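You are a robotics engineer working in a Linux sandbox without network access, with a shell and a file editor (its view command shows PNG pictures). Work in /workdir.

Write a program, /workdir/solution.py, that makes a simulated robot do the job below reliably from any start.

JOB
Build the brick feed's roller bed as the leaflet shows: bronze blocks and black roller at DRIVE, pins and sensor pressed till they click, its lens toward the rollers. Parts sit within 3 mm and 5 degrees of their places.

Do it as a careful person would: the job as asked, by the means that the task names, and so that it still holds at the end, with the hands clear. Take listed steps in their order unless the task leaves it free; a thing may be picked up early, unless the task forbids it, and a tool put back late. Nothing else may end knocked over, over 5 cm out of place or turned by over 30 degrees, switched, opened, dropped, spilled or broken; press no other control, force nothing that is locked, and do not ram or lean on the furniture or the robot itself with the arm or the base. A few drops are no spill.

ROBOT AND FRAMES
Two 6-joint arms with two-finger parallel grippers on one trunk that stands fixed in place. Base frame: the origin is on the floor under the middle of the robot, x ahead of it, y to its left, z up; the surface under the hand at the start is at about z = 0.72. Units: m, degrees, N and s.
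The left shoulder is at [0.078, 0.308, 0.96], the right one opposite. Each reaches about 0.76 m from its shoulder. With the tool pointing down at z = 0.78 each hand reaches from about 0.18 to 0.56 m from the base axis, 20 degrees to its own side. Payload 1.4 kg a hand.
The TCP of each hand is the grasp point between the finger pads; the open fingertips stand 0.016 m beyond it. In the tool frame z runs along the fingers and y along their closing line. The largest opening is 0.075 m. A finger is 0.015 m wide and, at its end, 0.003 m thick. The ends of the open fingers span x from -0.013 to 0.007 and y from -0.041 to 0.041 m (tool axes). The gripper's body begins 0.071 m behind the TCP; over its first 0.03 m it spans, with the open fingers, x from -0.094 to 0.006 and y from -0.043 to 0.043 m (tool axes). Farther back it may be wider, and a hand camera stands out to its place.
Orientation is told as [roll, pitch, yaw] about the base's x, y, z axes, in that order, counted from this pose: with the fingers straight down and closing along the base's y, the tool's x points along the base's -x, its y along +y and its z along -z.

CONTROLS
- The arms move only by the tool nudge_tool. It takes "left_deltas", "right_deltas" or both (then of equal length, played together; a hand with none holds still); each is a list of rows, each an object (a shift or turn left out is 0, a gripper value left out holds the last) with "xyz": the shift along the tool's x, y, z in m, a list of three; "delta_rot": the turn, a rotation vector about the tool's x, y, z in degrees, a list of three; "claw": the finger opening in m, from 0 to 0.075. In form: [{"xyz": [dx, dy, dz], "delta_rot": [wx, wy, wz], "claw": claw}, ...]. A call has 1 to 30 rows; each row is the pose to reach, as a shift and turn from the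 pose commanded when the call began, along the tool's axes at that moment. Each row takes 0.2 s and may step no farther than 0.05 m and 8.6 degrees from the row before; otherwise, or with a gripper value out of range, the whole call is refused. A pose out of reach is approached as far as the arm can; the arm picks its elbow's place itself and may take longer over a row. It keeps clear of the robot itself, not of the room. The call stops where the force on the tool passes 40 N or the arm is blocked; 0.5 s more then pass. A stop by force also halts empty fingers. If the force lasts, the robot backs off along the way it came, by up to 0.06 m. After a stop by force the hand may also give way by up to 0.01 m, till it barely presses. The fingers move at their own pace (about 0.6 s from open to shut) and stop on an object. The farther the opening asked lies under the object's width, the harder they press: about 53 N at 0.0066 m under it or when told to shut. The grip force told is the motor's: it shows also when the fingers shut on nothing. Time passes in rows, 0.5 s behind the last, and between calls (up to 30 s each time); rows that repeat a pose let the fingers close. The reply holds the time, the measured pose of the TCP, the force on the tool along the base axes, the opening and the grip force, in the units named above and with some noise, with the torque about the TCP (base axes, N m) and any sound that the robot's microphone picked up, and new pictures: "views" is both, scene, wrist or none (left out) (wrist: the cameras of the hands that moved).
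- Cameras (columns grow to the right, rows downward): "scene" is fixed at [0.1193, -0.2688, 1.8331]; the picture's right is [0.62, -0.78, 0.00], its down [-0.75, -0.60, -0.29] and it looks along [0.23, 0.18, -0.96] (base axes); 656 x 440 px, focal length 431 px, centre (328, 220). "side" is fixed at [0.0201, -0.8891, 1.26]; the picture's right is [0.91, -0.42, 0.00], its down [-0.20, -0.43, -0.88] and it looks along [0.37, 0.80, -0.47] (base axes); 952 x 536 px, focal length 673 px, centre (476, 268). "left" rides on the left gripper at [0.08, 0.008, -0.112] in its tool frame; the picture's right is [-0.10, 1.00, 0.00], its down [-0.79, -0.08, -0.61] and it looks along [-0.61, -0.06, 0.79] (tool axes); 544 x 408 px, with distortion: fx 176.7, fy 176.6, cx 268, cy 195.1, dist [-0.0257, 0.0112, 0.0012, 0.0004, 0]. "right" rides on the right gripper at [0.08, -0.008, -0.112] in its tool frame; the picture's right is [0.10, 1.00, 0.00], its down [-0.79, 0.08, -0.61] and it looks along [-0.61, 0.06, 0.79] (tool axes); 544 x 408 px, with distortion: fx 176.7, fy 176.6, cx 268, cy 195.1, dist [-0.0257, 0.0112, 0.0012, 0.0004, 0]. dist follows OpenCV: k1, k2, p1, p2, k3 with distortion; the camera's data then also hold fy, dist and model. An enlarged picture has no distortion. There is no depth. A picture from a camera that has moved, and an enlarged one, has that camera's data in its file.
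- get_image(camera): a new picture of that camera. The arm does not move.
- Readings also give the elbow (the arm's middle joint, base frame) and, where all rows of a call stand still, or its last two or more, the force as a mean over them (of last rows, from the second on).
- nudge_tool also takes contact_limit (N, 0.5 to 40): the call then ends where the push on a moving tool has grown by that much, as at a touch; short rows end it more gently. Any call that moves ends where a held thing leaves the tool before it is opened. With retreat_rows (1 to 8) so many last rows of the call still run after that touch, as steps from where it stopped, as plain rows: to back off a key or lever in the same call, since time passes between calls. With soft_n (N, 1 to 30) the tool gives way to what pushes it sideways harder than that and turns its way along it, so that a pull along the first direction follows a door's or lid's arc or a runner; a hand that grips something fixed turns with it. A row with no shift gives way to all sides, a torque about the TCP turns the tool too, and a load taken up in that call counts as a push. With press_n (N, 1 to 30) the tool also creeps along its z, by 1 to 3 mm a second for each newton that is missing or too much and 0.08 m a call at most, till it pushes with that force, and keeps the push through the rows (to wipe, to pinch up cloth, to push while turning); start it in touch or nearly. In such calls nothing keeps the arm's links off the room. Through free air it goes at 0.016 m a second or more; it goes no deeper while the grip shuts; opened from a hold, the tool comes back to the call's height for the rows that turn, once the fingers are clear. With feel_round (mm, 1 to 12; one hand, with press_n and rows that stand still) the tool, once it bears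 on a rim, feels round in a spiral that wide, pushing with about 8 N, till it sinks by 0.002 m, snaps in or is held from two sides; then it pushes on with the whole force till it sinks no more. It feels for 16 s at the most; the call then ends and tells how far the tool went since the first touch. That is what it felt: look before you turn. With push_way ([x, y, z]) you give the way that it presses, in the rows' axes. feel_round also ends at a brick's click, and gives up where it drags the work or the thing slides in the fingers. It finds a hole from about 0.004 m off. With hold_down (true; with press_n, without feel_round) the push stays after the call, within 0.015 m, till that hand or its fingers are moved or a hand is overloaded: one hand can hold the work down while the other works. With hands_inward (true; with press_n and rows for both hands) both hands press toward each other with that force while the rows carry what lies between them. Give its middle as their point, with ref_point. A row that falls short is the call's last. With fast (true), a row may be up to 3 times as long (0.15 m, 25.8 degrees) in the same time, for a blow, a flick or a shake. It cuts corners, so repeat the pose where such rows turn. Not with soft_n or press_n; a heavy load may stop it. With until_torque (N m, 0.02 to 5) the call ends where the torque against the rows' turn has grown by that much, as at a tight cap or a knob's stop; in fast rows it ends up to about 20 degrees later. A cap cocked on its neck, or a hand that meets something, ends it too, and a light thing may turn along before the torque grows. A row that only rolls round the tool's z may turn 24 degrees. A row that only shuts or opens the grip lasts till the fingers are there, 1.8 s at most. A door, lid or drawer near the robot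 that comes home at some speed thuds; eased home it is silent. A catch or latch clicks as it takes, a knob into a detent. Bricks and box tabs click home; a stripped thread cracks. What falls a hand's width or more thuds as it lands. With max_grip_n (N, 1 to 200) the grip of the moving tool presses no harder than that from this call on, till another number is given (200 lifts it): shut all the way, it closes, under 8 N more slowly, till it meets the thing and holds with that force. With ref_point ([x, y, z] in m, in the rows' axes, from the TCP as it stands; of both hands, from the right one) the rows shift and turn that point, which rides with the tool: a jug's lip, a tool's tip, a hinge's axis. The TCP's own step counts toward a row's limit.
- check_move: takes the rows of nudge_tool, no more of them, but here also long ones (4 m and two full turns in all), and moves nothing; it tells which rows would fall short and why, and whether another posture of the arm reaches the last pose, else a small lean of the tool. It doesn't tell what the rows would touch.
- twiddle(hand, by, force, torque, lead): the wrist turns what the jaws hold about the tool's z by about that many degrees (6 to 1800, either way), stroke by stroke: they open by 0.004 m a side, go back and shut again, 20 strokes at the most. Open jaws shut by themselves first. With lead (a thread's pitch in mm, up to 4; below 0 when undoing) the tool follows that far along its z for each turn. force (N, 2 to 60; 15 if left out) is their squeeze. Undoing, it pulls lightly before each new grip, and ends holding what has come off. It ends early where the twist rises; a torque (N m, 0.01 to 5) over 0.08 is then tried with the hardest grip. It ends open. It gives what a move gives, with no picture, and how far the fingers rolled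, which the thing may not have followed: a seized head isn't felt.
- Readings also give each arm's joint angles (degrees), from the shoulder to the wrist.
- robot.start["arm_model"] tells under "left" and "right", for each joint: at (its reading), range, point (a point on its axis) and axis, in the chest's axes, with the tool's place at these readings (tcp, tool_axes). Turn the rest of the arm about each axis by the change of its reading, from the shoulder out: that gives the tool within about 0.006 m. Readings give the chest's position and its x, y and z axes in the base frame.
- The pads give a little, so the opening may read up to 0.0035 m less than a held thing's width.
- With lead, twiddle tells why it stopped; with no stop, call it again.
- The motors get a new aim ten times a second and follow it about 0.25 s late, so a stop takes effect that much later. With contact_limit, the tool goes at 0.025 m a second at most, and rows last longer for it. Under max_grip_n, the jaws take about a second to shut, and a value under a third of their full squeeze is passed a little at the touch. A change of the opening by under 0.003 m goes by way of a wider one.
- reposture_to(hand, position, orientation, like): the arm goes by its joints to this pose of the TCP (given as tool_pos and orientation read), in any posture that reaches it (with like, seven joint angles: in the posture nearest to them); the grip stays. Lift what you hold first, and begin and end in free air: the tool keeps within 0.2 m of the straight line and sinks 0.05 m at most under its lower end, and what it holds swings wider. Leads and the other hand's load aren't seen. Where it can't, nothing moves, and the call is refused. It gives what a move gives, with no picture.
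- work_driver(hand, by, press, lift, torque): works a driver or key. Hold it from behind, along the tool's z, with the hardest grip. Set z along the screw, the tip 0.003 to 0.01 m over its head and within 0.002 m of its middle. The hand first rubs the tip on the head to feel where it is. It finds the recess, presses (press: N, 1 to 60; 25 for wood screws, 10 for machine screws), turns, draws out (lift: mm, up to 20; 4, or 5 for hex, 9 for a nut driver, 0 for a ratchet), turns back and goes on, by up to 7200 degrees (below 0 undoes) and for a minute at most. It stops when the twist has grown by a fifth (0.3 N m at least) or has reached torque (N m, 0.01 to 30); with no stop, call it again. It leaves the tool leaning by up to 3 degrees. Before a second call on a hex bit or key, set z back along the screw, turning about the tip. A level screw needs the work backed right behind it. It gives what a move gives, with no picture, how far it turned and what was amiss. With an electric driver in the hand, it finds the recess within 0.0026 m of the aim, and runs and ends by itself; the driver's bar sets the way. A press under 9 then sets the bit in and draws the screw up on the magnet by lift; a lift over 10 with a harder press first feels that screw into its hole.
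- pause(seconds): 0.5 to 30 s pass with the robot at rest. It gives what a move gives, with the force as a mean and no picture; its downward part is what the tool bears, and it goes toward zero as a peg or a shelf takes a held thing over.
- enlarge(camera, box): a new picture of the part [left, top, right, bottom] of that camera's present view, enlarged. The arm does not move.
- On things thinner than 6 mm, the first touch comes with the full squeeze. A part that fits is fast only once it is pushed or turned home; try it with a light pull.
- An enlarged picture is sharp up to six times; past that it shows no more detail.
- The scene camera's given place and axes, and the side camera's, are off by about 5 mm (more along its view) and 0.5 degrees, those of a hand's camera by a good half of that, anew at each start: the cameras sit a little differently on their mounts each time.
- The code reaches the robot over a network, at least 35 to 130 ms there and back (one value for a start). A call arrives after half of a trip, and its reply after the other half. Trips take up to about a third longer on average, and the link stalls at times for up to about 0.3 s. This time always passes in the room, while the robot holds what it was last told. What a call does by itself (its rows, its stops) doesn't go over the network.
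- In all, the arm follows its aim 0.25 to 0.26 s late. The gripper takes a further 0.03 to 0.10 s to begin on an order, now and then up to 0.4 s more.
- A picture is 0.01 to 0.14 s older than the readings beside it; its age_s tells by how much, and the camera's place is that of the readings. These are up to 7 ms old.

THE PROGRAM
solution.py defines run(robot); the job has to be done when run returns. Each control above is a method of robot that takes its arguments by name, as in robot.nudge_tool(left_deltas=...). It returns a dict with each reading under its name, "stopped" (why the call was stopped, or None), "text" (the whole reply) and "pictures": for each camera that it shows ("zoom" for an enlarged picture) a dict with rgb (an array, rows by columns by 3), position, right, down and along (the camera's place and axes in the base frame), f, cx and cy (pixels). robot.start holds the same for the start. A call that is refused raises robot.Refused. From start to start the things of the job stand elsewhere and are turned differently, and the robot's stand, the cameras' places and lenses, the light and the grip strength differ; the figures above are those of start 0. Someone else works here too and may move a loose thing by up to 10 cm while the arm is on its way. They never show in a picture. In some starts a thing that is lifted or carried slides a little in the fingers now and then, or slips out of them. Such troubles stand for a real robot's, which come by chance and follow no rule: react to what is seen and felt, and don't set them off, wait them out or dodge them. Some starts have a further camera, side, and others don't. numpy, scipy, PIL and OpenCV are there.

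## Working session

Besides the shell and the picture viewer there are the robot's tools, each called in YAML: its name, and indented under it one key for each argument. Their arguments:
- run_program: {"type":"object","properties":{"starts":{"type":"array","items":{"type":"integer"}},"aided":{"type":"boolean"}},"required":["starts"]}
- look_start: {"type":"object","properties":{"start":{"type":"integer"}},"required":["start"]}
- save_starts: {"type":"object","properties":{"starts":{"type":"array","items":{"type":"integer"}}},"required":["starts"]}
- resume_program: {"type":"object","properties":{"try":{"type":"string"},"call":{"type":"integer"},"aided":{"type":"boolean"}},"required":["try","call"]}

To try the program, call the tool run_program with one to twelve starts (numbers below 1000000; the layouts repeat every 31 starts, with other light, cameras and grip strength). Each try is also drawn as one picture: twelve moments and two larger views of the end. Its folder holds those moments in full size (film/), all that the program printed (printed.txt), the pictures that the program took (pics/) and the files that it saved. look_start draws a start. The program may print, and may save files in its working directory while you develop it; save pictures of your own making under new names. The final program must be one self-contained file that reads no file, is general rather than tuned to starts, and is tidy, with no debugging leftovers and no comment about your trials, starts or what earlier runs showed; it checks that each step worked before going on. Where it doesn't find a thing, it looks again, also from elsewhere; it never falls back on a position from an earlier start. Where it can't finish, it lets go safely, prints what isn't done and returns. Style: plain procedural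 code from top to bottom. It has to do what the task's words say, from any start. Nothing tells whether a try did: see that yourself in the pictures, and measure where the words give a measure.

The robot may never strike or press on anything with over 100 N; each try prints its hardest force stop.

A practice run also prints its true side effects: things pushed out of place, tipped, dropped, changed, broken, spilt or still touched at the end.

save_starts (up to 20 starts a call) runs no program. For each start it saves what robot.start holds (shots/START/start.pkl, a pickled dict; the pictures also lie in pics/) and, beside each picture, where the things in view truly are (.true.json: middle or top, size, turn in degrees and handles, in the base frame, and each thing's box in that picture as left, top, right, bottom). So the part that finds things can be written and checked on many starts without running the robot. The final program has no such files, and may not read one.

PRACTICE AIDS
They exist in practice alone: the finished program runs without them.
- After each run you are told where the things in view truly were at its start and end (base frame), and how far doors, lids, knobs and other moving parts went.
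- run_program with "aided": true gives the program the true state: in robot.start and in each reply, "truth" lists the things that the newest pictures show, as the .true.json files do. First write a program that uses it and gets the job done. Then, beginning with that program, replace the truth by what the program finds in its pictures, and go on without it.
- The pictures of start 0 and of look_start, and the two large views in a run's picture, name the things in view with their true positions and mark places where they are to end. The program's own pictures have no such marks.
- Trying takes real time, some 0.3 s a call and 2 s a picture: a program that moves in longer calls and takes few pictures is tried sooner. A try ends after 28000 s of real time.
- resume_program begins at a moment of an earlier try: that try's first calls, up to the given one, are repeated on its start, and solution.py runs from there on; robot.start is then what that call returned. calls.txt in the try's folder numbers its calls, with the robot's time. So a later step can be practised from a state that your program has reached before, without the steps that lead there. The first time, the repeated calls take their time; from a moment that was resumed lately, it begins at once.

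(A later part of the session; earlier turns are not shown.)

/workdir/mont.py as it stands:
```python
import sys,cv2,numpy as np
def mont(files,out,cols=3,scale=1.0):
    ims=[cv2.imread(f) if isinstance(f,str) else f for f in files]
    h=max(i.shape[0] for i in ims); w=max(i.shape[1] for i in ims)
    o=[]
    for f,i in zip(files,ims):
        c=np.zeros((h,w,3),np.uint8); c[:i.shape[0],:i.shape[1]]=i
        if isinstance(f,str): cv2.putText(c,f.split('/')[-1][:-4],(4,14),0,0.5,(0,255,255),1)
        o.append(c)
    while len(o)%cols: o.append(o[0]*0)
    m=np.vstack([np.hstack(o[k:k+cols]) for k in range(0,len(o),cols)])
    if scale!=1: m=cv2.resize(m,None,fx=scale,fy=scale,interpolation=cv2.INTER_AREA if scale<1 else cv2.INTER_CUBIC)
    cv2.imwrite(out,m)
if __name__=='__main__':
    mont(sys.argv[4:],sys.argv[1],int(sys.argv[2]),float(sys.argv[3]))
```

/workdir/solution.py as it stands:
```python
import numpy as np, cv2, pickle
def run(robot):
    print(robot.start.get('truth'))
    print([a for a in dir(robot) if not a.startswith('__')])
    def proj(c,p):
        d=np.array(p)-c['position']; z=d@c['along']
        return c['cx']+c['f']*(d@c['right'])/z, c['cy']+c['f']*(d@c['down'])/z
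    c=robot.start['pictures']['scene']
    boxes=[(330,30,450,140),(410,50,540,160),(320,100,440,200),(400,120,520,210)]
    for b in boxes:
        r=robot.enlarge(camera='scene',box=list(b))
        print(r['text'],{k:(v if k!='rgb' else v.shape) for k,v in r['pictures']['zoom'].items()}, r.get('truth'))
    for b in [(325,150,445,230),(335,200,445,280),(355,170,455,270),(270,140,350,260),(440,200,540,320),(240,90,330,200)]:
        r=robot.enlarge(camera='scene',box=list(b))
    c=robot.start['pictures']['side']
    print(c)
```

```bash
cd /workdir; cat > kin.py <<'EOF'
import numpy as np, pickle
from scipy.spatial.transform import Rotation as Rot
R0=np.diag([-1.,1,-1])
def ori(o): return Rot.from_euler('xyz',o,degrees=True).as_matrix()@R0
def eul(R): return Rot.from_matrix(R@R0).as_euler('xyz',degrees=True)
def fk(m,q,chest=np.array([0,0,0.96])):
    R=np.eye(3); t=np.zeros(3)
    for k in range(7):
        a=np.array(m['axis'][k]); 
        if not a.any(): continue
        Q=Rot.from_rotvec(a/np.linalg.norm(a)*np.radians(q[k]-m['at'][k])).as_matrix()
        p=np.array(m['point'][k])
        t=t+R@(p-Q@p); R=R@Q
    return R@np.array(m['tcp'])+t+chest, R@np.array(m['tool_axes']).T
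if __name__=='__main__':
    for i in range(4):
        s=pickle.load(open(f'shots/{i}/start.pkl','rb'))
        for h in ['left','right']:
            m=s['arm_model'][h]
            # joints at reference
            q=[0,0,0,90,90,90,0]
            R=np.eye(3); t=np.zeros(3); out=[]
            for k in range(7):
                a=np.array(m['axis'][k]); p=np.array(m['point'][k])
                if not a.any(): continue
                out.append((np.round(R@p+t,4).tolist(),np.round(R@a,3).tolist()))
                Q=Rot.from_rotvec(a/np.linalg.norm(a)*np.radians(q[k]-m['at'][k])).as_matrix()
                t=t+R@(p-Q@p); R=R@Q
            p,RR=fk(m,q)
            print(h,out,np.round(p,4),np.round(eul(RR),2))
EOF
python3 kin.py
```

```text
left [([0.06, 0.3, -0.0409], [0.0, 0.0, -1.0]), ([0.08, 0.3, 0.0], [-0.0, 1.0, 0.0]), ([0.08, 0.3, 0.264], [-0.0, 1.0, -0.0]), ([0.325, 0.3, 0.324], [-0.0, 1.0, 0.0]), ([0.3645, 0.3, 0.25], [1.0, 0.0, -0.0]), ([0.325, 0.3, 0.2147], [0.0, 0.0, 1.0])] [0.281  0.3    1.0437] [-0.  0.  0.]
right [([0.06, -0.3, -0.0409], [0.0, 0.0, 1.0]), ([0.08, -0.3, -0.0], [-0.0, 1.0, 0.0]), ([0.08, -0.3, 0.264], [-0.0, 1.0, -0.0]), ([0.325, -0.3, 0.324], [-0.0, 1.0, -0.0]), ([0.3646, -0.3, 0.25], [-1.0, -0.0, -0.0]), ([0.325, -0.3, 0.2147], [0.0, 0.0, -1.0])] [ 0.281  -0.2999  1.0437] [ 0.01 -0.01  0.01]
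left [([0.06, 0.3, -0.0409], [0.0, 0.0, -1.0]), ([0.08, 0.2999, 0.0], [0.0, 1.0, 0.0]), ([0.08, 0.2999, 0.264], [0.0, 1.0, -0.0]), ([0.325, 0.3, 0.324], [0.0, 1.0, 0.0]), ([0.3645, 0.3, 0.25], [1.0, -0.0, -0.0]), ([0.325, 0.3, 0.2147], [0.0, 0.0, 1.0])] [0.281  0.3    1.0437] [-0.  0. -0.]
right [([0.06, -0.3, -0.0409], [0.0, 0.0, 1.0]), ([0.0799, -0.3, 0.0], [0.0, 1.0, 0.0]), ([0.08, -0.3, 0.264], [0.0, 1.0, -0.0]), ([0.3251, -0.3, 0.324], [0.0, 1.0, -0.0]), ([0.3645, -0.3, 0.25], [-1.0, 0.0, 0.0]), ([0.325, -0.3, 0.2147], [-0.0, -0.0, -1.0])] [ 0.281  -0.3     1.0437] [-0.    0.01  0.  ]
left [([0.06, 0.3, -0.0409], [0.0, 0.0, -1.0]), ([0.08, 0.2999, 0.0], [-0.0, 1.0, 0.0]), ([0.08, 0.2999, 0.2639], [-0.0, 1.0, -0.0]), ([0.3249, 0.3, 0.324], [-0.0, 1.0, -0.0]), ([0.3645, 0.3001, 0.25], [1.0, 0.0, 0.0]), ([0.325, 0.3, 0.2147], [-0.0, 0.0, 1.0])] [0.2809 0.3    1.0437] [-0.   -0.    0.01]
right [([0.06, -0.3, -0.0409], [0.0, 0.0, 1.0]), ([0.08, -0.3, 0.0], [-0.0, 1.0, 0.0]), ([0.08, -0.3, 0.264], [-0.0, 1.0, -0.0]), ([0.325, -0.2999, 0.324], [-0.0, 1.0, -0.0]), ([0.3645, -0.3, 0.25], [-1.0, -0.0, -0.0]), ([0.325, -0.3, 0.2147], [0.0, 0.0, -1.0])] [ 0.281  -0.3     1.0437] [ 0.   -0.    0.01]
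left [([0.06, 0.3, -0.0409], [0.0, 0.0, -1.0]), ([0.08, 0.2999, -0.0], [-0.0, 1.0, 0.0]), ([0.0799, 0.3, 0.264], [-0.0, 1.0, 0.0]), ([0.325, 0.3, 0.324], [-0.0, 1.0, -0.0]), ([0.3645, 0.3001, 0.25], [1.0, 0.0, -0.0]), ([0.325, 0.3, 0.2147], [0.0, -0.0, 1.0])] [0.281  0.3    1.0437] [0.   0.01 0.  ]
right [([0.06, -0.3, -0.0409], [0.0, 0.0, 1.0]), ([0.08, -0.3, 0.0], [-0.0, 1.0, 0.0]), ([0.0801, -0.3, 0.264], [-0.0, 1.0, 0.0]), ([0.325, -0.3, 0.324], [-0.0, 1.0, -0.0]), ([0.3646, -0.3, 0.25], [-1.0, -0.0, -0.0]), ([0.325, -0.3, 0.2147], [-0.0, 0.0, -1.0])] [ 0.281  -0.3     1.0436] [0.01 0.   0.  ]
```

```bash
cd /workdir; cat >> kin.py <<'EOF'

def ik(hand,p,R):
    s=1 if hand=='left' else -1
    w=np.array(p)-0.1663*R[:,2]-0.044*R[:,0]-np.array([0.06,0.3*s,0.96])
    az=np.arctan2(w[1],w[0]); er=np.array([np.cos(az),np.sin(az),0]); et=np.array([-np.sin(az),np.cos(az),0]); ez=np.array([0,0,1.])
    z=R[:,2]; side=np.arcsin(np.clip(z@et,-1,1)); pitch=np.arctan2(z@er,z[2])%(2*np.pi)
    r=w@er-0.02-0.074*np.sin(pitch); h=w[2]-0.074*np.cos(pitch)
    d=np.hypot(r,h); a,b=0.264,np.hypot(0.245,0.06)
    c=(d*d-a*a-b*b)/(2*a*b)
    bend=np.arccos(np.clip(c,-1,1))
    q2=np.arctan2(r,h)-np.arctan2(b*np.sin(bend),a+b*np.cos(bend)); q4=bend+np.arctan2(0.06,0.245)
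    x0=np.cos(pitch)*er-np.sin(pitch)*ez
    y0=np.cross(z,x0)
    roll=np.arctan2(R[:,0]@y0,R[:,0]@x0)
    q=np.degrees([-s*az,q2,0,q4,pitch-q2-q4,np.pi/2+s*side,-s*roll])
    return q,a+b-d
def lean_R(yaw,lean,side=0):
    return Rot.from_euler('z',yaw,degrees=True).as_matrix()@Rot.from_euler('y',-lean,degrees=True).as_matrix()@Rot.from_euler('x',side,degrees=True).as_matrix()@R0
EOF
python3 -c "
from kin import *
s=pickle.load(open('shots/0/start.pkl','rb'))
for h in ['left','right']:
    m=s['arm_model'][h]
    for q in ([10,30,0,70,50,110,40],[-30,50,0,40,20,60,-80]):
        p,R=fk(m,q); print(ik(h,p,R))
# min lean needed
for X in (0.45,0.5,0.57,0.62,0.66):
  for Y in (-0.3,-0.2,-0.1,0,0.07,0.11):
    o=[]
    for h in ['right','left']:
      ok=[l for l in range(0,70,2) if ik(h,[X,Y,0.775],lean_R(0,l))[1]>0.008]
      ok2=[(l,yw) for l in range(0,70,2) for yw in (90,-90) for sg in (1,-1) if ik(h,[X,Y,0.775],lean_R(yw,sg*l))[1]>0.008 and abs(ik(h,[X,Y,0.775],lean_R(yw,sg*l))[0][6])<115]
      az=np.degrees(np.arctan2(Y-(0.3 if h=='left' else -0.3),X-0.06))
      ok3=[l for l in range(0,70,2) if ik(h,[X,Y,0.775],lean_R(az,l))[1]>0.008]
      o.append((ok[:1],ok2[:1],ok3[:1]))
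    print(X,Y,o)
"
cat > lib0.py <<'EOF'
import numpy as np, cv2, pickle
from scipy.spatial.transform import Rotation as Rot
R0=np.diag([-1.,1,-1])
def ori(o): return Rot.from_euler('xyz',o,degrees=True).as_matrix()@R0
def eul(R): return Rot.from_matrix(R@R0).as_euler('xyz',degrees=True)
def lean_R(yaw,lean,side=0):
    return Rot.from_euler('z',yaw,degrees=True).as_matrix()@Rot.from_euler('y',-lean,degrees=True).as_matrix()@Rot.from_euler('x',side,degrees=True).as_matrix()@R0
CMD={}; LOG=[]
def init(robot):
    for h in ('left','right'):
        CMD[h]=(np.array(robot.start[h+'_tool_pos']),ori(robot.start[h+'_orientation']))
    LOG.append(('start',robot.start))
def go(robot,h,p,R=None,claw=None,hold=0,step=0.04,**kw):
    p0,Ra=CMD[h]; R=Ra if R is None else R; p=np.array(p,float)
    d=Ra.T@(p-p0); w=Rot.from_matrix(Ra.T@R).as_rotvec(degrees=True)
    n=int(max(1,np.ceil(np.linalg.norm(d)/step),np.ceil(np.linalg.norm(w)/8)))
    rows=[{'xyz':(d*min(k,n)/n).tolist(),'delta_rot':(w*min(k,n)/n).tolist()} for k in range(1,n+1+hold)]
    if claw is not None:
        for r in rows: r['claw']=claw
    r=robot.nudge_tool(**{h+'_deltas':rows},**kw)
    CMD[h]=(p,R)
    e=Rot.from_matrix(ori(r[h+'_orientation'])@R.T).as_rotvec(degrees=True)
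    print(h,'t',r['time'],'cmd',np.round(p,4),'err mm',np.round(1000*(np.array(r[h+'_tool_pos'])-p),1),'deg',np.round(e,1),'F',r[h+'_force'],'w',r[h+'_width'],r['stopped'],r[h+'_joint angles'])
    LOG.append(('go',dict(r,cmd=(h,p,R))))
    return r
def proj(c,p):
    d=np.array(p)-c['position']; z=d@c['along']
    return c['cx']+c['f']*(d@c['right'])/z, c['cy']+c['f']*(d@c['down'])/z
def zoom(robot,name,c,p,k=6):
    u,v=proj(c,p); H,W=c['rgb'].shape[:2]; w,h=W/k/2,H/k/2
    u=np.clip(u,w,W-w); v=np.clip(v,h,H-h)
    r=robot.enlarge(camera=name,box=[int(u-w),int(v-h),int(u+w),int(v+h)])
    LOG.append(('zoom',dict(r,cam=name)))
    return r
def save(): pickle.dump(LOG,open('log.pkl','wb'))
EOF
cat lib0.py > solution.py; cat >> solution.py <<'EOF'
def run(robot):
    init(robot)
    P=robot.start['pictures']
    for p in [(0.45,0.03,0.75),(0.57,0.03,0.75),(0.6,-0.07,0.76),(0.556,0.24,0.733),(0.434,0.207,0.733),(0.28,-0.043,0.728)]:
        r=zoom(robot,'side',P['side'],p)
    print(r.get('truth'))
    for p,R in [((0.42,-0.07,0.88),lean_R(0,0)),((0.45,-0.07,0.82),lean_R(0,15)),((0.57,-0.1,0.82),lean_R(0,30)),((0.50,-0.1,0.82),lean_R(80,10))]:
        r=go(robot,'right',p,R,views='wrist',hold=2)
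        c=r['pictures']['right']
        zoom(robot,'right',c,p,2)
        zoom(robot,'right',c,p,4)
    r=go(robot,'right',(0.35,-0.3,0.95),lean_R(0,0))
    r=go(robot,'left',(0.42,0.23,0.79),lean_R(0,10),views='wrist',hold=2)
    c=r['pictures']['left']
    zoom(robot,'left',c,(0.434,0.207,0.733),6)
    r=zoom(robot,'left',c,(0.433,0.256,0.733),6)
    print(r.get('truth'))
    save()
EOF
```

```text
(array([ 10.00559507,  30.00497779,   0.        ,  69.99698125,
        50.0014413 , 109.9986317 ,  40.00690428]), np.float64(0.06089391916103265))
(array([-30.00943223,  50.00095261,   0.        ,  40.01550788,
        19.98696049,  59.98748779, -80.00138465]), np.float64(0.013483484443476579))
(array([ 10.00877152,  30.01543404,   0.        ,  69.97827388,
        50.00153704, 109.99588432,  39.99580841]), np.float64(0.0608542295749655))
(array([-30.00108796,  50.02848483,   0.        ,  39.96473269,
        20.00256781,  59.99070738, -80.00448792]), np.float64(0.013431609843815306))
0.45 -0.3 [([0], [(0, 90)], [0]), ([], [], [62])]
0.45 -0.2 [([0], [(0, 90)], [0]), ([58], [(46, -90)], [38])]
0.45 -0.1 [([0], [(0, 90)], [0]), ([22], [(22, -90)], [20])]
0.45 0 [([2], [(0, 90)], [4]), ([2], [(0, -90)], [4])]
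0.45 0.07 [([16], [(16, 90)], [14]), ([0], [(0, -90)], [0])]
0.45 0.11 [([26], [(24, 90)], [20]), ([0], [(0, 90)], [0])]
0.5 -0.3 [([0], [(0, 90)], [0]), ([], [], [])]
0.5 -0.2 [([0], [(0, 90)], [0]), ([68], [(60, -90)], [46])]
0.5 -0.1 [([0], [(0, 90)], [2]), ([34], [(36, -90)], [28])]
0.5 0 [([14], [(14, 90)], [14]), ([14], [(14, -90)], [14])]
0.5 0.07 [([26], [(30, 90)], [24]), ([4], [(0, 90)], [4])]
0.5 0.11 [([36], [(38, 90)], [30]), ([0], [(0, 90)], [0])]
0.57 -0.3 [([8], [(0, 90)], [8]), ([], [], [])]
0.57 -0.2 [([10], [(0, -90)], [10]), ([], [], [62])]
0.57 -0.1 [([18], [(8, -90)], [16]), ([50], [(64, -90)], [40])]
0.57 0 [([30], [(30, -90)], [28]), ([30], [(30, 90)], [28])]
0.57 0.07 [([42], [(58, 90)], [36]), ([20], [(14, 90)], [20])]
0.57 0.11 [([52], [(66, 90)], [42]), ([16], [(6, 90)], [16])]
0.62 -0.3 [([20], [], [20]), ([], [], [])]
0.62 -0.2 [([22], [], [22]), ([], [], [])]
0.62 -0.1 [([28], [], [28]), ([64], [], [52])]
0.62 0 [([42], [], [38]), ([42], [], [38])]
0.62 0.07 [([56], [], [48]), ([32], [], [30])]
0.62 0.11 [([68], [], [54]), ([28], [], [26])]
0.66 -0.3 [([30], [], [30]), ([], [], [])]
0.66 -0.2 [([32], [], [30]), ([], [], [])]
0.66 -0.1 [([38], [], [36]), ([], [], [64])]
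0.66 0 [([52], [], [48]), ([52], [], [48])]
0.66 0.07 [([], [], [58]), ([42], [], [40])]
0.66 0.11 [([], [], [66]), ([38], [], [36])]
```

run_program:
  starts: [3]

```text
start 3: the program ran to its end; ended at 16 s after 22 calls; force stops 0; side effects: none; picture: runs/004_start3/film.png
truly, at the start (base frame, m): bronze bearing block middle [0.249, 0.157, 0.733], turned -130.0 degrees; bronze bearing block middle [0.309, 0.127, 0.733], turned 2.0 degrees; nylon bearing block middle [0.433, 0.256, 0.733], turned 109.0 degrees; nylon bearing block middle [0.434, 0.207, 0.733], turned -84.0 degrees; nylon bearing block middle [0.682, 0.32, 0.733], turned -23.0 degrees; nylon bearing block middle [0.556, 0.24, 0.733], turned -79.0 degrees; nylon bearing block middle [0.632, 0.301, 0.733], turned 69.0 degrees; nylon bearing block middle [0.629, 0.21, 0.733], turned 53.0 degrees; drive roller middle [0.41, -0.331, 0.74], turned 180.0 degrees; steel roller middle [0.477, -0.325, 0.74], turned 180.0 degrees; steel roller middle [0.543, -0.325, 0.74], turned 180.0 degrees; steel roller middle [0.61, -0.325, 0.74], turned 180.0 degrees; keeper bar middle [0.492, 0.158, 0.733], turned -1.0 degrees; keeper bar middle [0.499, 0.105, 0.733], turned 3.0 degrees; lock pin middle [0.383, 0.068, 0.728], turned 45.0 degrees; lock pin middle [0.28, -0.043, 0.728], turned 87.0 degrees
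truly, at the end (base frame, m): bronze bearing block middle [0.249, 0.157, 0.733], turned -130.0 degrees; bronze bearing block middle [0.309, 0.127, 0.733], turned 2.0 degrees; nylon bearing block middle [0.433, 0.256, 0.733], turned 109.0 degrees; nylon bearing block middle [0.434, 0.207, 0.733], turned -84.0 degrees; nylon bearing block middle [0.682, 0.32, 0.733], turned -23.0 degrees; nylon bearing block middle [0.556, 0.24, 0.733], turned -79.0 degrees; nylon bearing block middle [0.632, 0.301, 0.733], turned 69.0 degrees; nylon bearing block middle [0.629, 0.21, 0.733], turned 53.0 degrees; drive roller middle [0.41, -0.331, 0.74], turned 180.0 degrees; steel roller middle [0.477, -0.325, 0.74], turned 180.0 degrees; steel roller middle [0.543, -0.325, 0.74], turned 180.0 degrees; steel roller middle [0.61, -0.325, 0.74], turned 180.0 degrees; keeper bar middle [0.492, 0.158, 0.733], turned -1.0 degrees; keeper bar middle [0.499, 0.105, 0.733], turned 3.0 degrees; lock pin middle [0.383, 0.068, 0.728], turned 45.0 degrees; lock pin middle [0.28, -0.043, 0.728], turned 87.0 degrees
None
right t 3.5 cmd [ 0.42 -0.07  0.88] err mm [0.  1.  4.4] deg [ 0.5 -0.3  0.1] F [-1.7, -1.4, -0.8] w 0.075 None [29.7, 46.5, 0.0, 61.1, 71.9, 89.7, 29.5]
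right t 5.0 cmd [ 0.45 -0.07  0.82] err mm [-0.6 -1.  -6.2] deg [-0.4  1.2 -0.2] F [2.7, 0.1, -0.6] w 0.075 None [30.4, 44.3, 0.0, 80.4, 43.5, 97.2, 29.8]
right t 6.9 cmd [ 0.57 -0.1   0.82] err mm [-1.2  1.9  4.1] deg [ 0.4 -0.   0.1] F [-2.6, -1.0, 1.3] w 0.075 None [23.4, 51.8, 0.0, 67.5, 32.6, 101.1, 20.7]
right t 10.1 cmd [ 0.5  -0.1   0.82] err mm [ 1.6 -0.9  3.3] deg [ 0.2 -0.5 -0.5] F [-1.4, -0.7, 0.4] w 0.075 None [25.7, 54.4, 0.0, 59.8, 59.4, 82.0, -53.5]
right t 13.0 cmd [ 0.35 -0.3   0.95] err mm [ 2.8  0.7 -2. ] deg [ 0.2 -0.1  0.4] F [2.5, 0.9, 0.8] w 0.075 None [0.1, 14.4, 0.0, 95.5, 70.0, 89.8, -0.3]
left t 15.8 cmd [0.42 0.23 0.79] err mm [-3.1 -0.8  2.1] deg [-0.4  0.3 -0.5] F [-2.0, 1.0, 0.3] w 0.0748 None [10.6, 32.3, 0.0, 107.0, 31.1, 91.3, 10.0]
None
```

```bash
cd /workdir; ls runs/004_start3 runs/004_start3/pics | grep -v json | tr '\n' ' '; python3 mont.py pics/a.png 2 1 $(ls runs/004_start3/pics/00[1-6]_zoom.png);  python3 mont.py pics/b.png 3 1.1 $(ls runs/004_start3/pics/*.png | sed -n '11,25p')
```

```text
runs/004_start3: calls.txt film film.png log.pkl pics printed.txt solution.py  runs/004_start3/pics: 000_left.png 000_right.png 000_scene.png 000_side.png 001_zoom.png 002_zoom.png 003_zoom.png 004_zoom.png 005_zoom.png 006_zoom.png 007_right.png 008_zoom.png 009_zoom.png 010_right.png 012_zoom.png 013_zoom.png 014_right.png 015_zoom.png 016_zoom.png 017_right.png 019_zoom.png 020_zoom.png 022_left.png 024_zoom.png 025_zoom.png 
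```

View /workdir/pics/a.png

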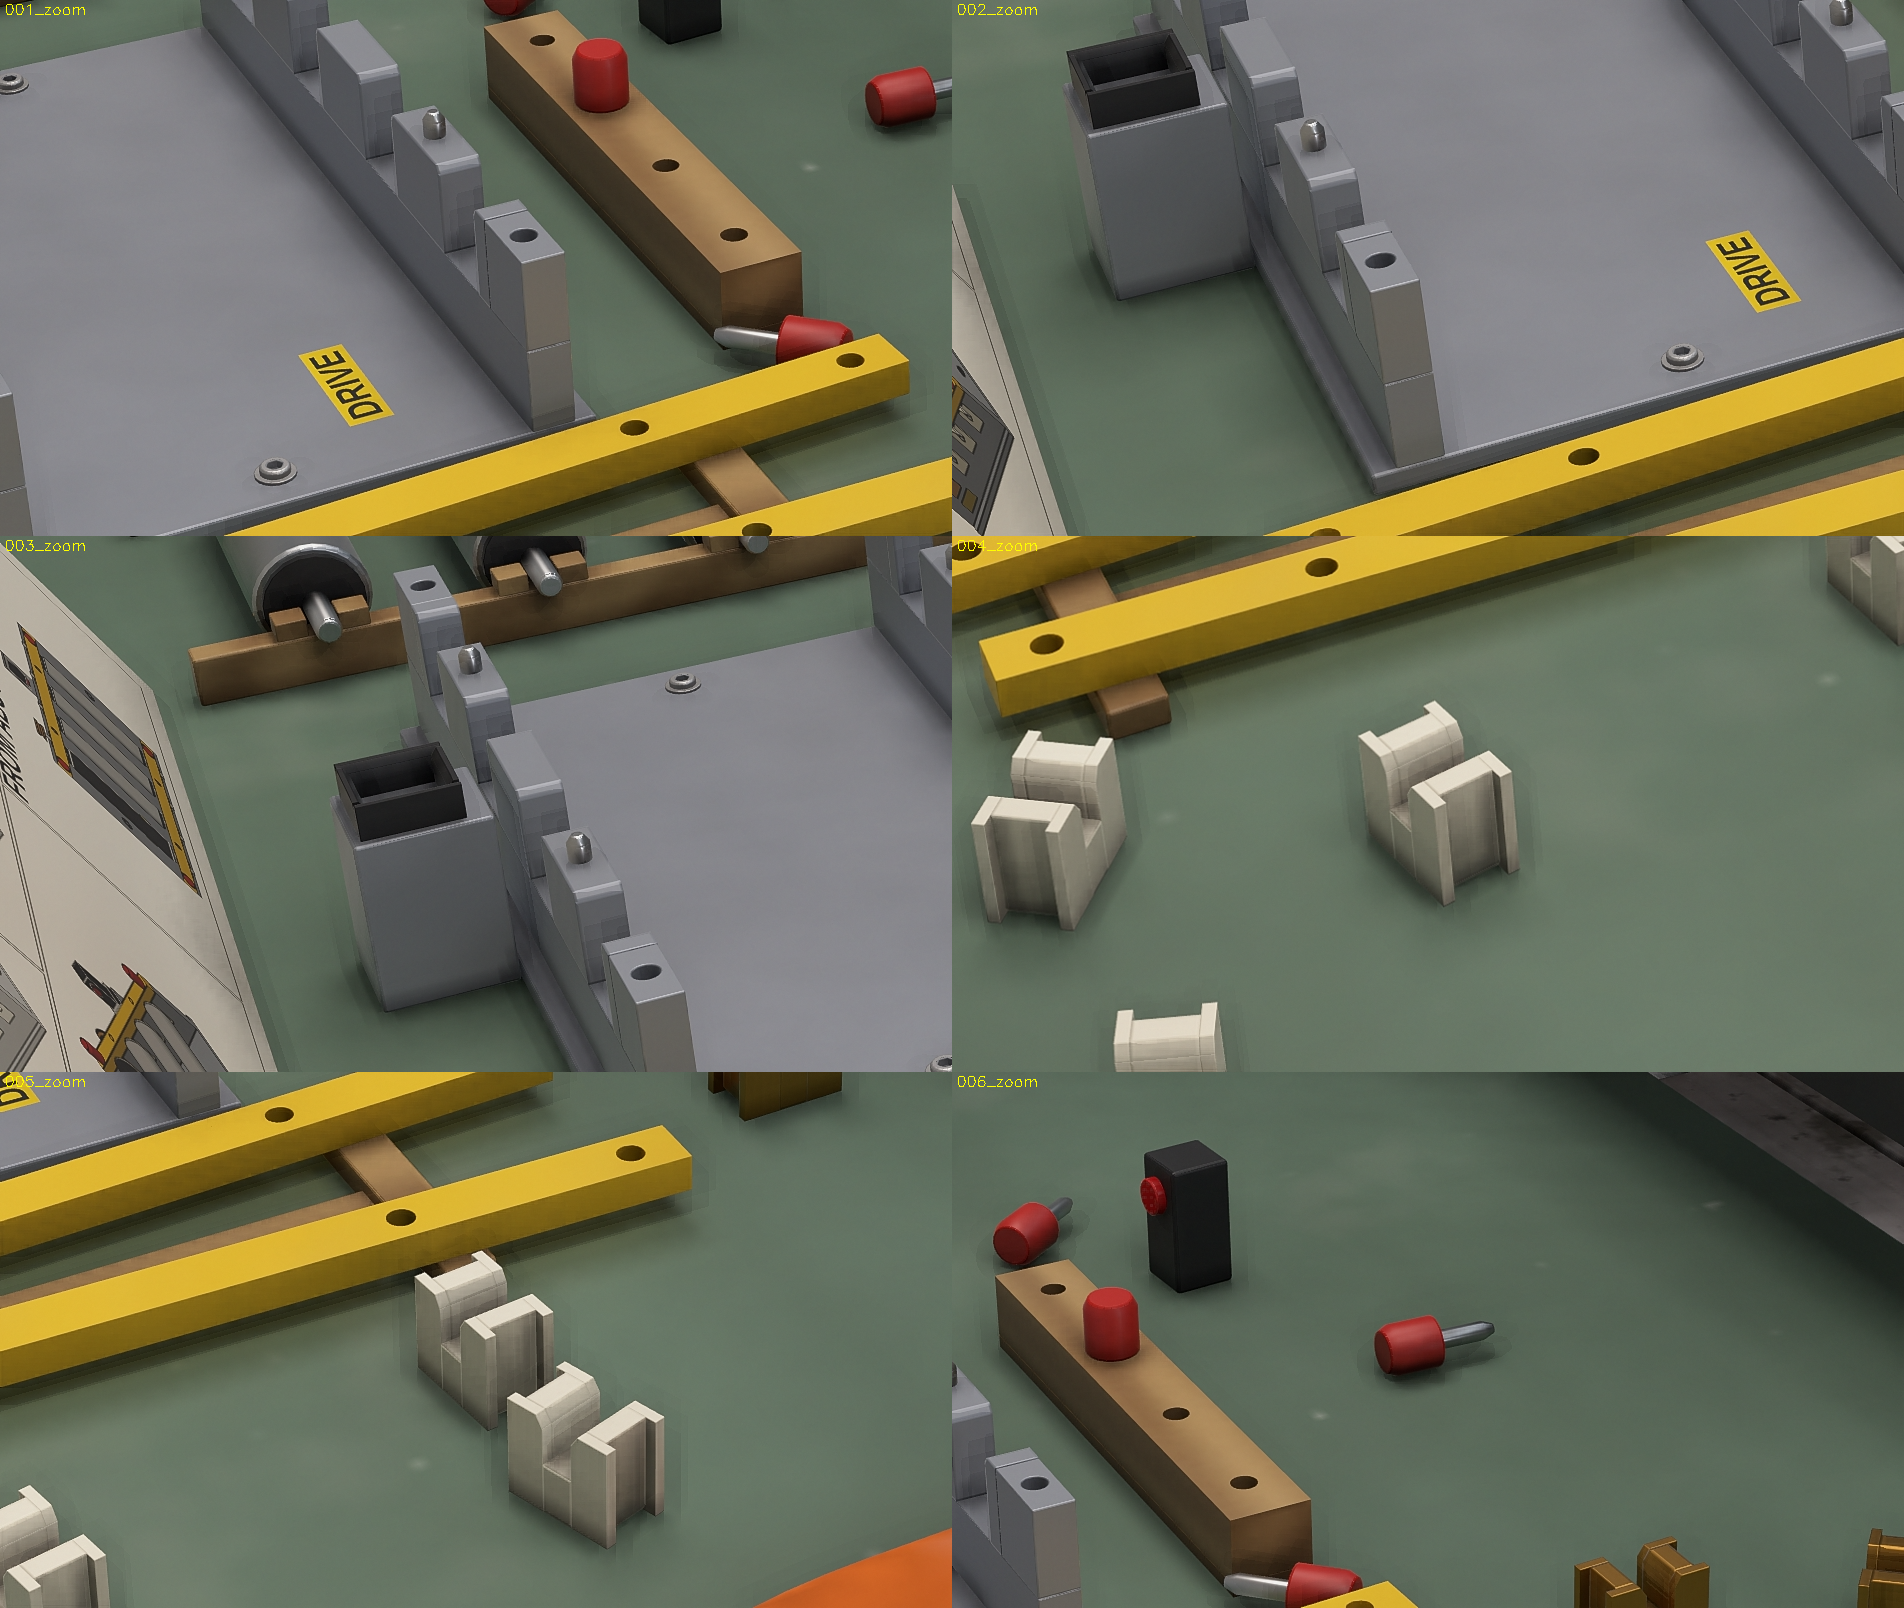

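View /workdir/pics/b.png

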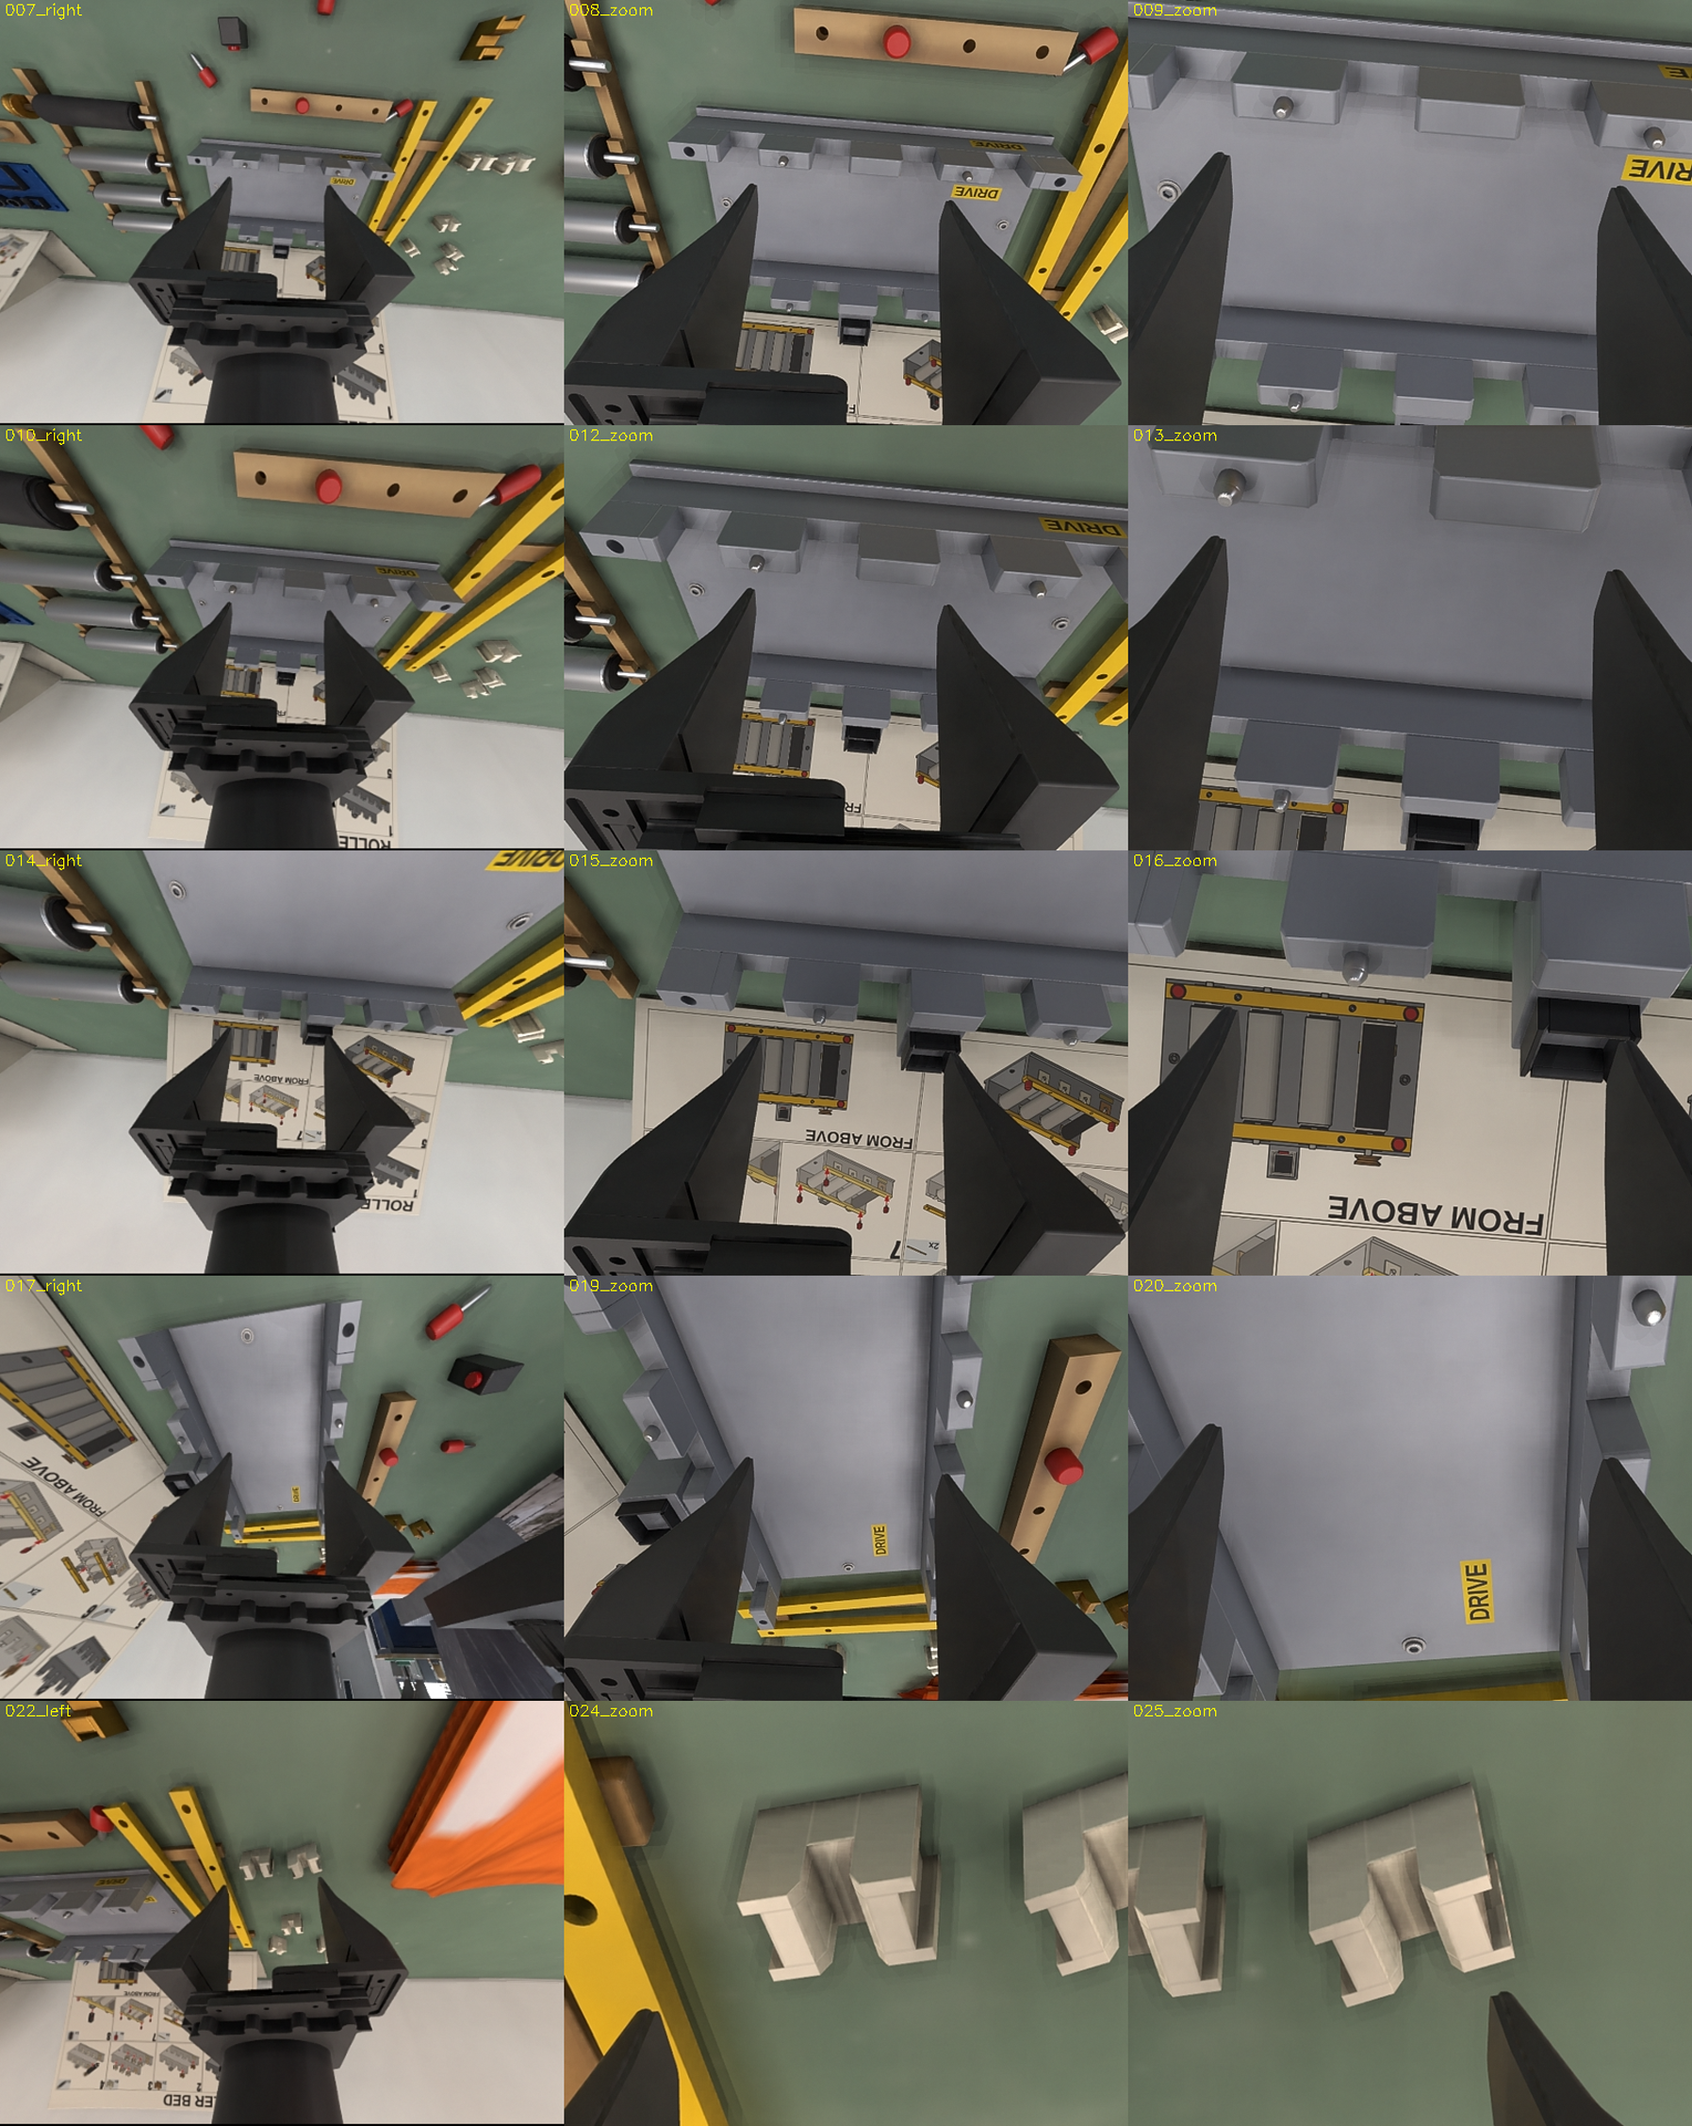

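```bash
cd /workdir; cat > tri.py <<'EOF'
import json,numpy as np
def cam(f):
    c=json.load(open(f)); 
    for k in ('position','right','down','along'): c[k]=np.array(c[k])
    return c
def ray(c,u,v):
    d=c['along']+c['right']*(u-c['cx'])/c['f']+c['down']*(v-c['cy'])/c['f']; return d/np.linalg.norm(d)
def tri(obs):
    A=np.zeros((3,3)); b=np.zeros(3)
    for c,u,v in obs:
        d=ray(c,u,v); M=np.eye(3)-np.outer(d,d); A+=M; b+=M@c['position']
    p=np.linalg.solve(A,b)
    return np.round(p*1000,1),[round(1000*np.linalg.norm(np.cross(p-c['position'],ray(c,u,v))),1) for c,u,v in obs]
def onz(c,u,v,z):
    d=ray(c,u,v); return np.round(1000*(c['position']+d*(z-c['position'][2])/d[2]),1)
EOF
python3 -c "
from tri import *
S=lambda k:cam(f'runs/003_start3/pics/{k:03d}_zoom.json'); D=lambda k:cam(f'runs/004_start3/pics/{k:03d}_zoom.json')
print('FL',tri([(S(5),139,110),(D(2),428,260)]))
print('NL',tri([(S(5),19,363),(D(1),523,235)]))
print('FR',tri([(S(5),633,301),(D(3),422,49)]))
print('boltL',tri([(S(5),78,276),(D(1),275,465)]))
print('boltR',tri([(S(6),535,195),(D(3),682,145)]))
print('dowel FL',tri([(S(5),262,152),(D(2),360,121)]))
print('dowel FR',tri([(S(5),506,246),(D(3),469,112)]))
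print('dowel NL',tri([(S(5),147,410),(D(1),433,110)]))
print('wall top corner FL out',tri([(S(5),120,89),(D(2),418,291)]))
print('wall top corner FL in',tri([(S(5),107,117),(D(2),467,278)]))
print('wall bottom corner FL in',tri([(S(5),105,158),(D(2),492,454)]))
print('socket far left top',tri([(S(5),388,110),(D(2),133,90)]))
print('socket near left top',tri([(S(5),367,158),(D(2),243,70)]))
print('socket near right top',tri([(S(5),423,181),(D(2),220,29)]))
print('socket far right top',tri([(S(5),443,132),(D(2),114,50)]))
print('holder hole',tri([(S(6),263,387),(D(1),542,40)]),tri([(S(6),75,308),(D(1),665,165)]))
print('pin top',tri([(S(6),171,335),(D(1),600,48)]))
print('bar holes',tri([(S(5),66,58),(D(2),0,0)]) , [onz(S(8),u,v-440,0.738) for u,v in [(369,501),(333,569),(258,709),(217,785),(427,514),(397,585),(336,731),(303,810)]])
"
```

```text
FL (array([589.3,  59.7, 775.5]), [np.float64(1.4), np.float64(1.4)])
NL (array([449.2,  60.6, 776.1]), [np.float64(1.0), np.float64(1.0)])
FR (array([ 588.6, -184.7,  775.1]), [np.float64(1.0), np.float64(1.0)])
boltL (array([518.9,  60.1, 728.5]), [np.float64(1.3), np.float64(1.3)])
boltR (array([ 518.5, -184.1,  727.3]), [np.float64(1.1), np.float64(1.1)])
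dowel FL (array([588.5,  -2.3, 782.4]), [np.float64(1.1), np.float64(1.1)])
dowel FR (array([ 588.3, -122.2,  781.9]), [np.float64(1.0), np.float64(1.0)])
dowel NL (array([448.6,  -1.8, 783.1]), [np.float64(0.9), np.float64(0.9)])
wall top corner FL out (array([595.4,  72.3, 775.7]), [np.float64(1.9), np.float64(1.9)])
wall top corner FL in (array([581.9,  71.9, 774.5]), [np.float64(0.1), np.float64(0.1)])
wall bottom corner FL in (array([583.3,  72.8, 726.1]), [np.float64(1.3), np.float64(1.3)])
socket far left top (array([634. , -48.6, 780.6]), [np.float64(0.4), np.float64(0.4)])
socket near left top (array([606.9, -48.1, 779.6]), [np.float64(0.6), np.float64(0.6)])
socket near right top (array([606.7, -76.1, 778.5]), [np.float64(0.5), np.float64(0.5)])
socket far right top (array([633.8, -76. , 779.2]), [np.float64(0.7), np.float64(0.7)])
holder hole (array([ 378.5, -101.6,  744.1]), [np.float64(0.9), np.float64(0.9)]) (array([379. , -11.2, 744.4]), [np.float64(1.0), np.float64(1.0)])
pin top (array([379. , -56. , 761.5]), [np.float64(1.4), np.float64(1.4)])
bar holes (array([624.1,  77.9, 845.1]), [np.float64(52.9), np.float64(52.9)]) [array([615.4, 152.9, 738. ]), array([553.9, 154.4, 738. ]), array([433.1, 157.9, 738. ]), array([370.7, 159.8, 738. ]), array([622.4, 109.5, 738. ]), array([560.4, 106.7, 738. ]), array([439.6, 101. , 738. ]), array([377.7,  98. , 738. ])]
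```

```bash
cd /workdir; python3 -c "
import cv2,numpy as np
a=cv2.imread('runs/004_start3/pics/001_zoom.png')[0:440,300:620]
b=cv2.imread('runs/004_start3/pics/003_zoom.png')[20:460,320:700]
c=cv2.imread('runs/004_start3/pics/004_zoom.png')[150:400,0:600]
m=np.hstack([a,b]); m=cv2.resize(m,None,fx=2.4,fy=2.4,interpolation=cv2.INTER_CUBIC)
c=cv2.resize(c,(m.shape[1],int(250*m.shape[1]/600)),interpolation=cv2.INTER_CUBIC)
cv2.imwrite('pics/a.png',np.vstack([m,c]))
"
```

```text
(no output)
```

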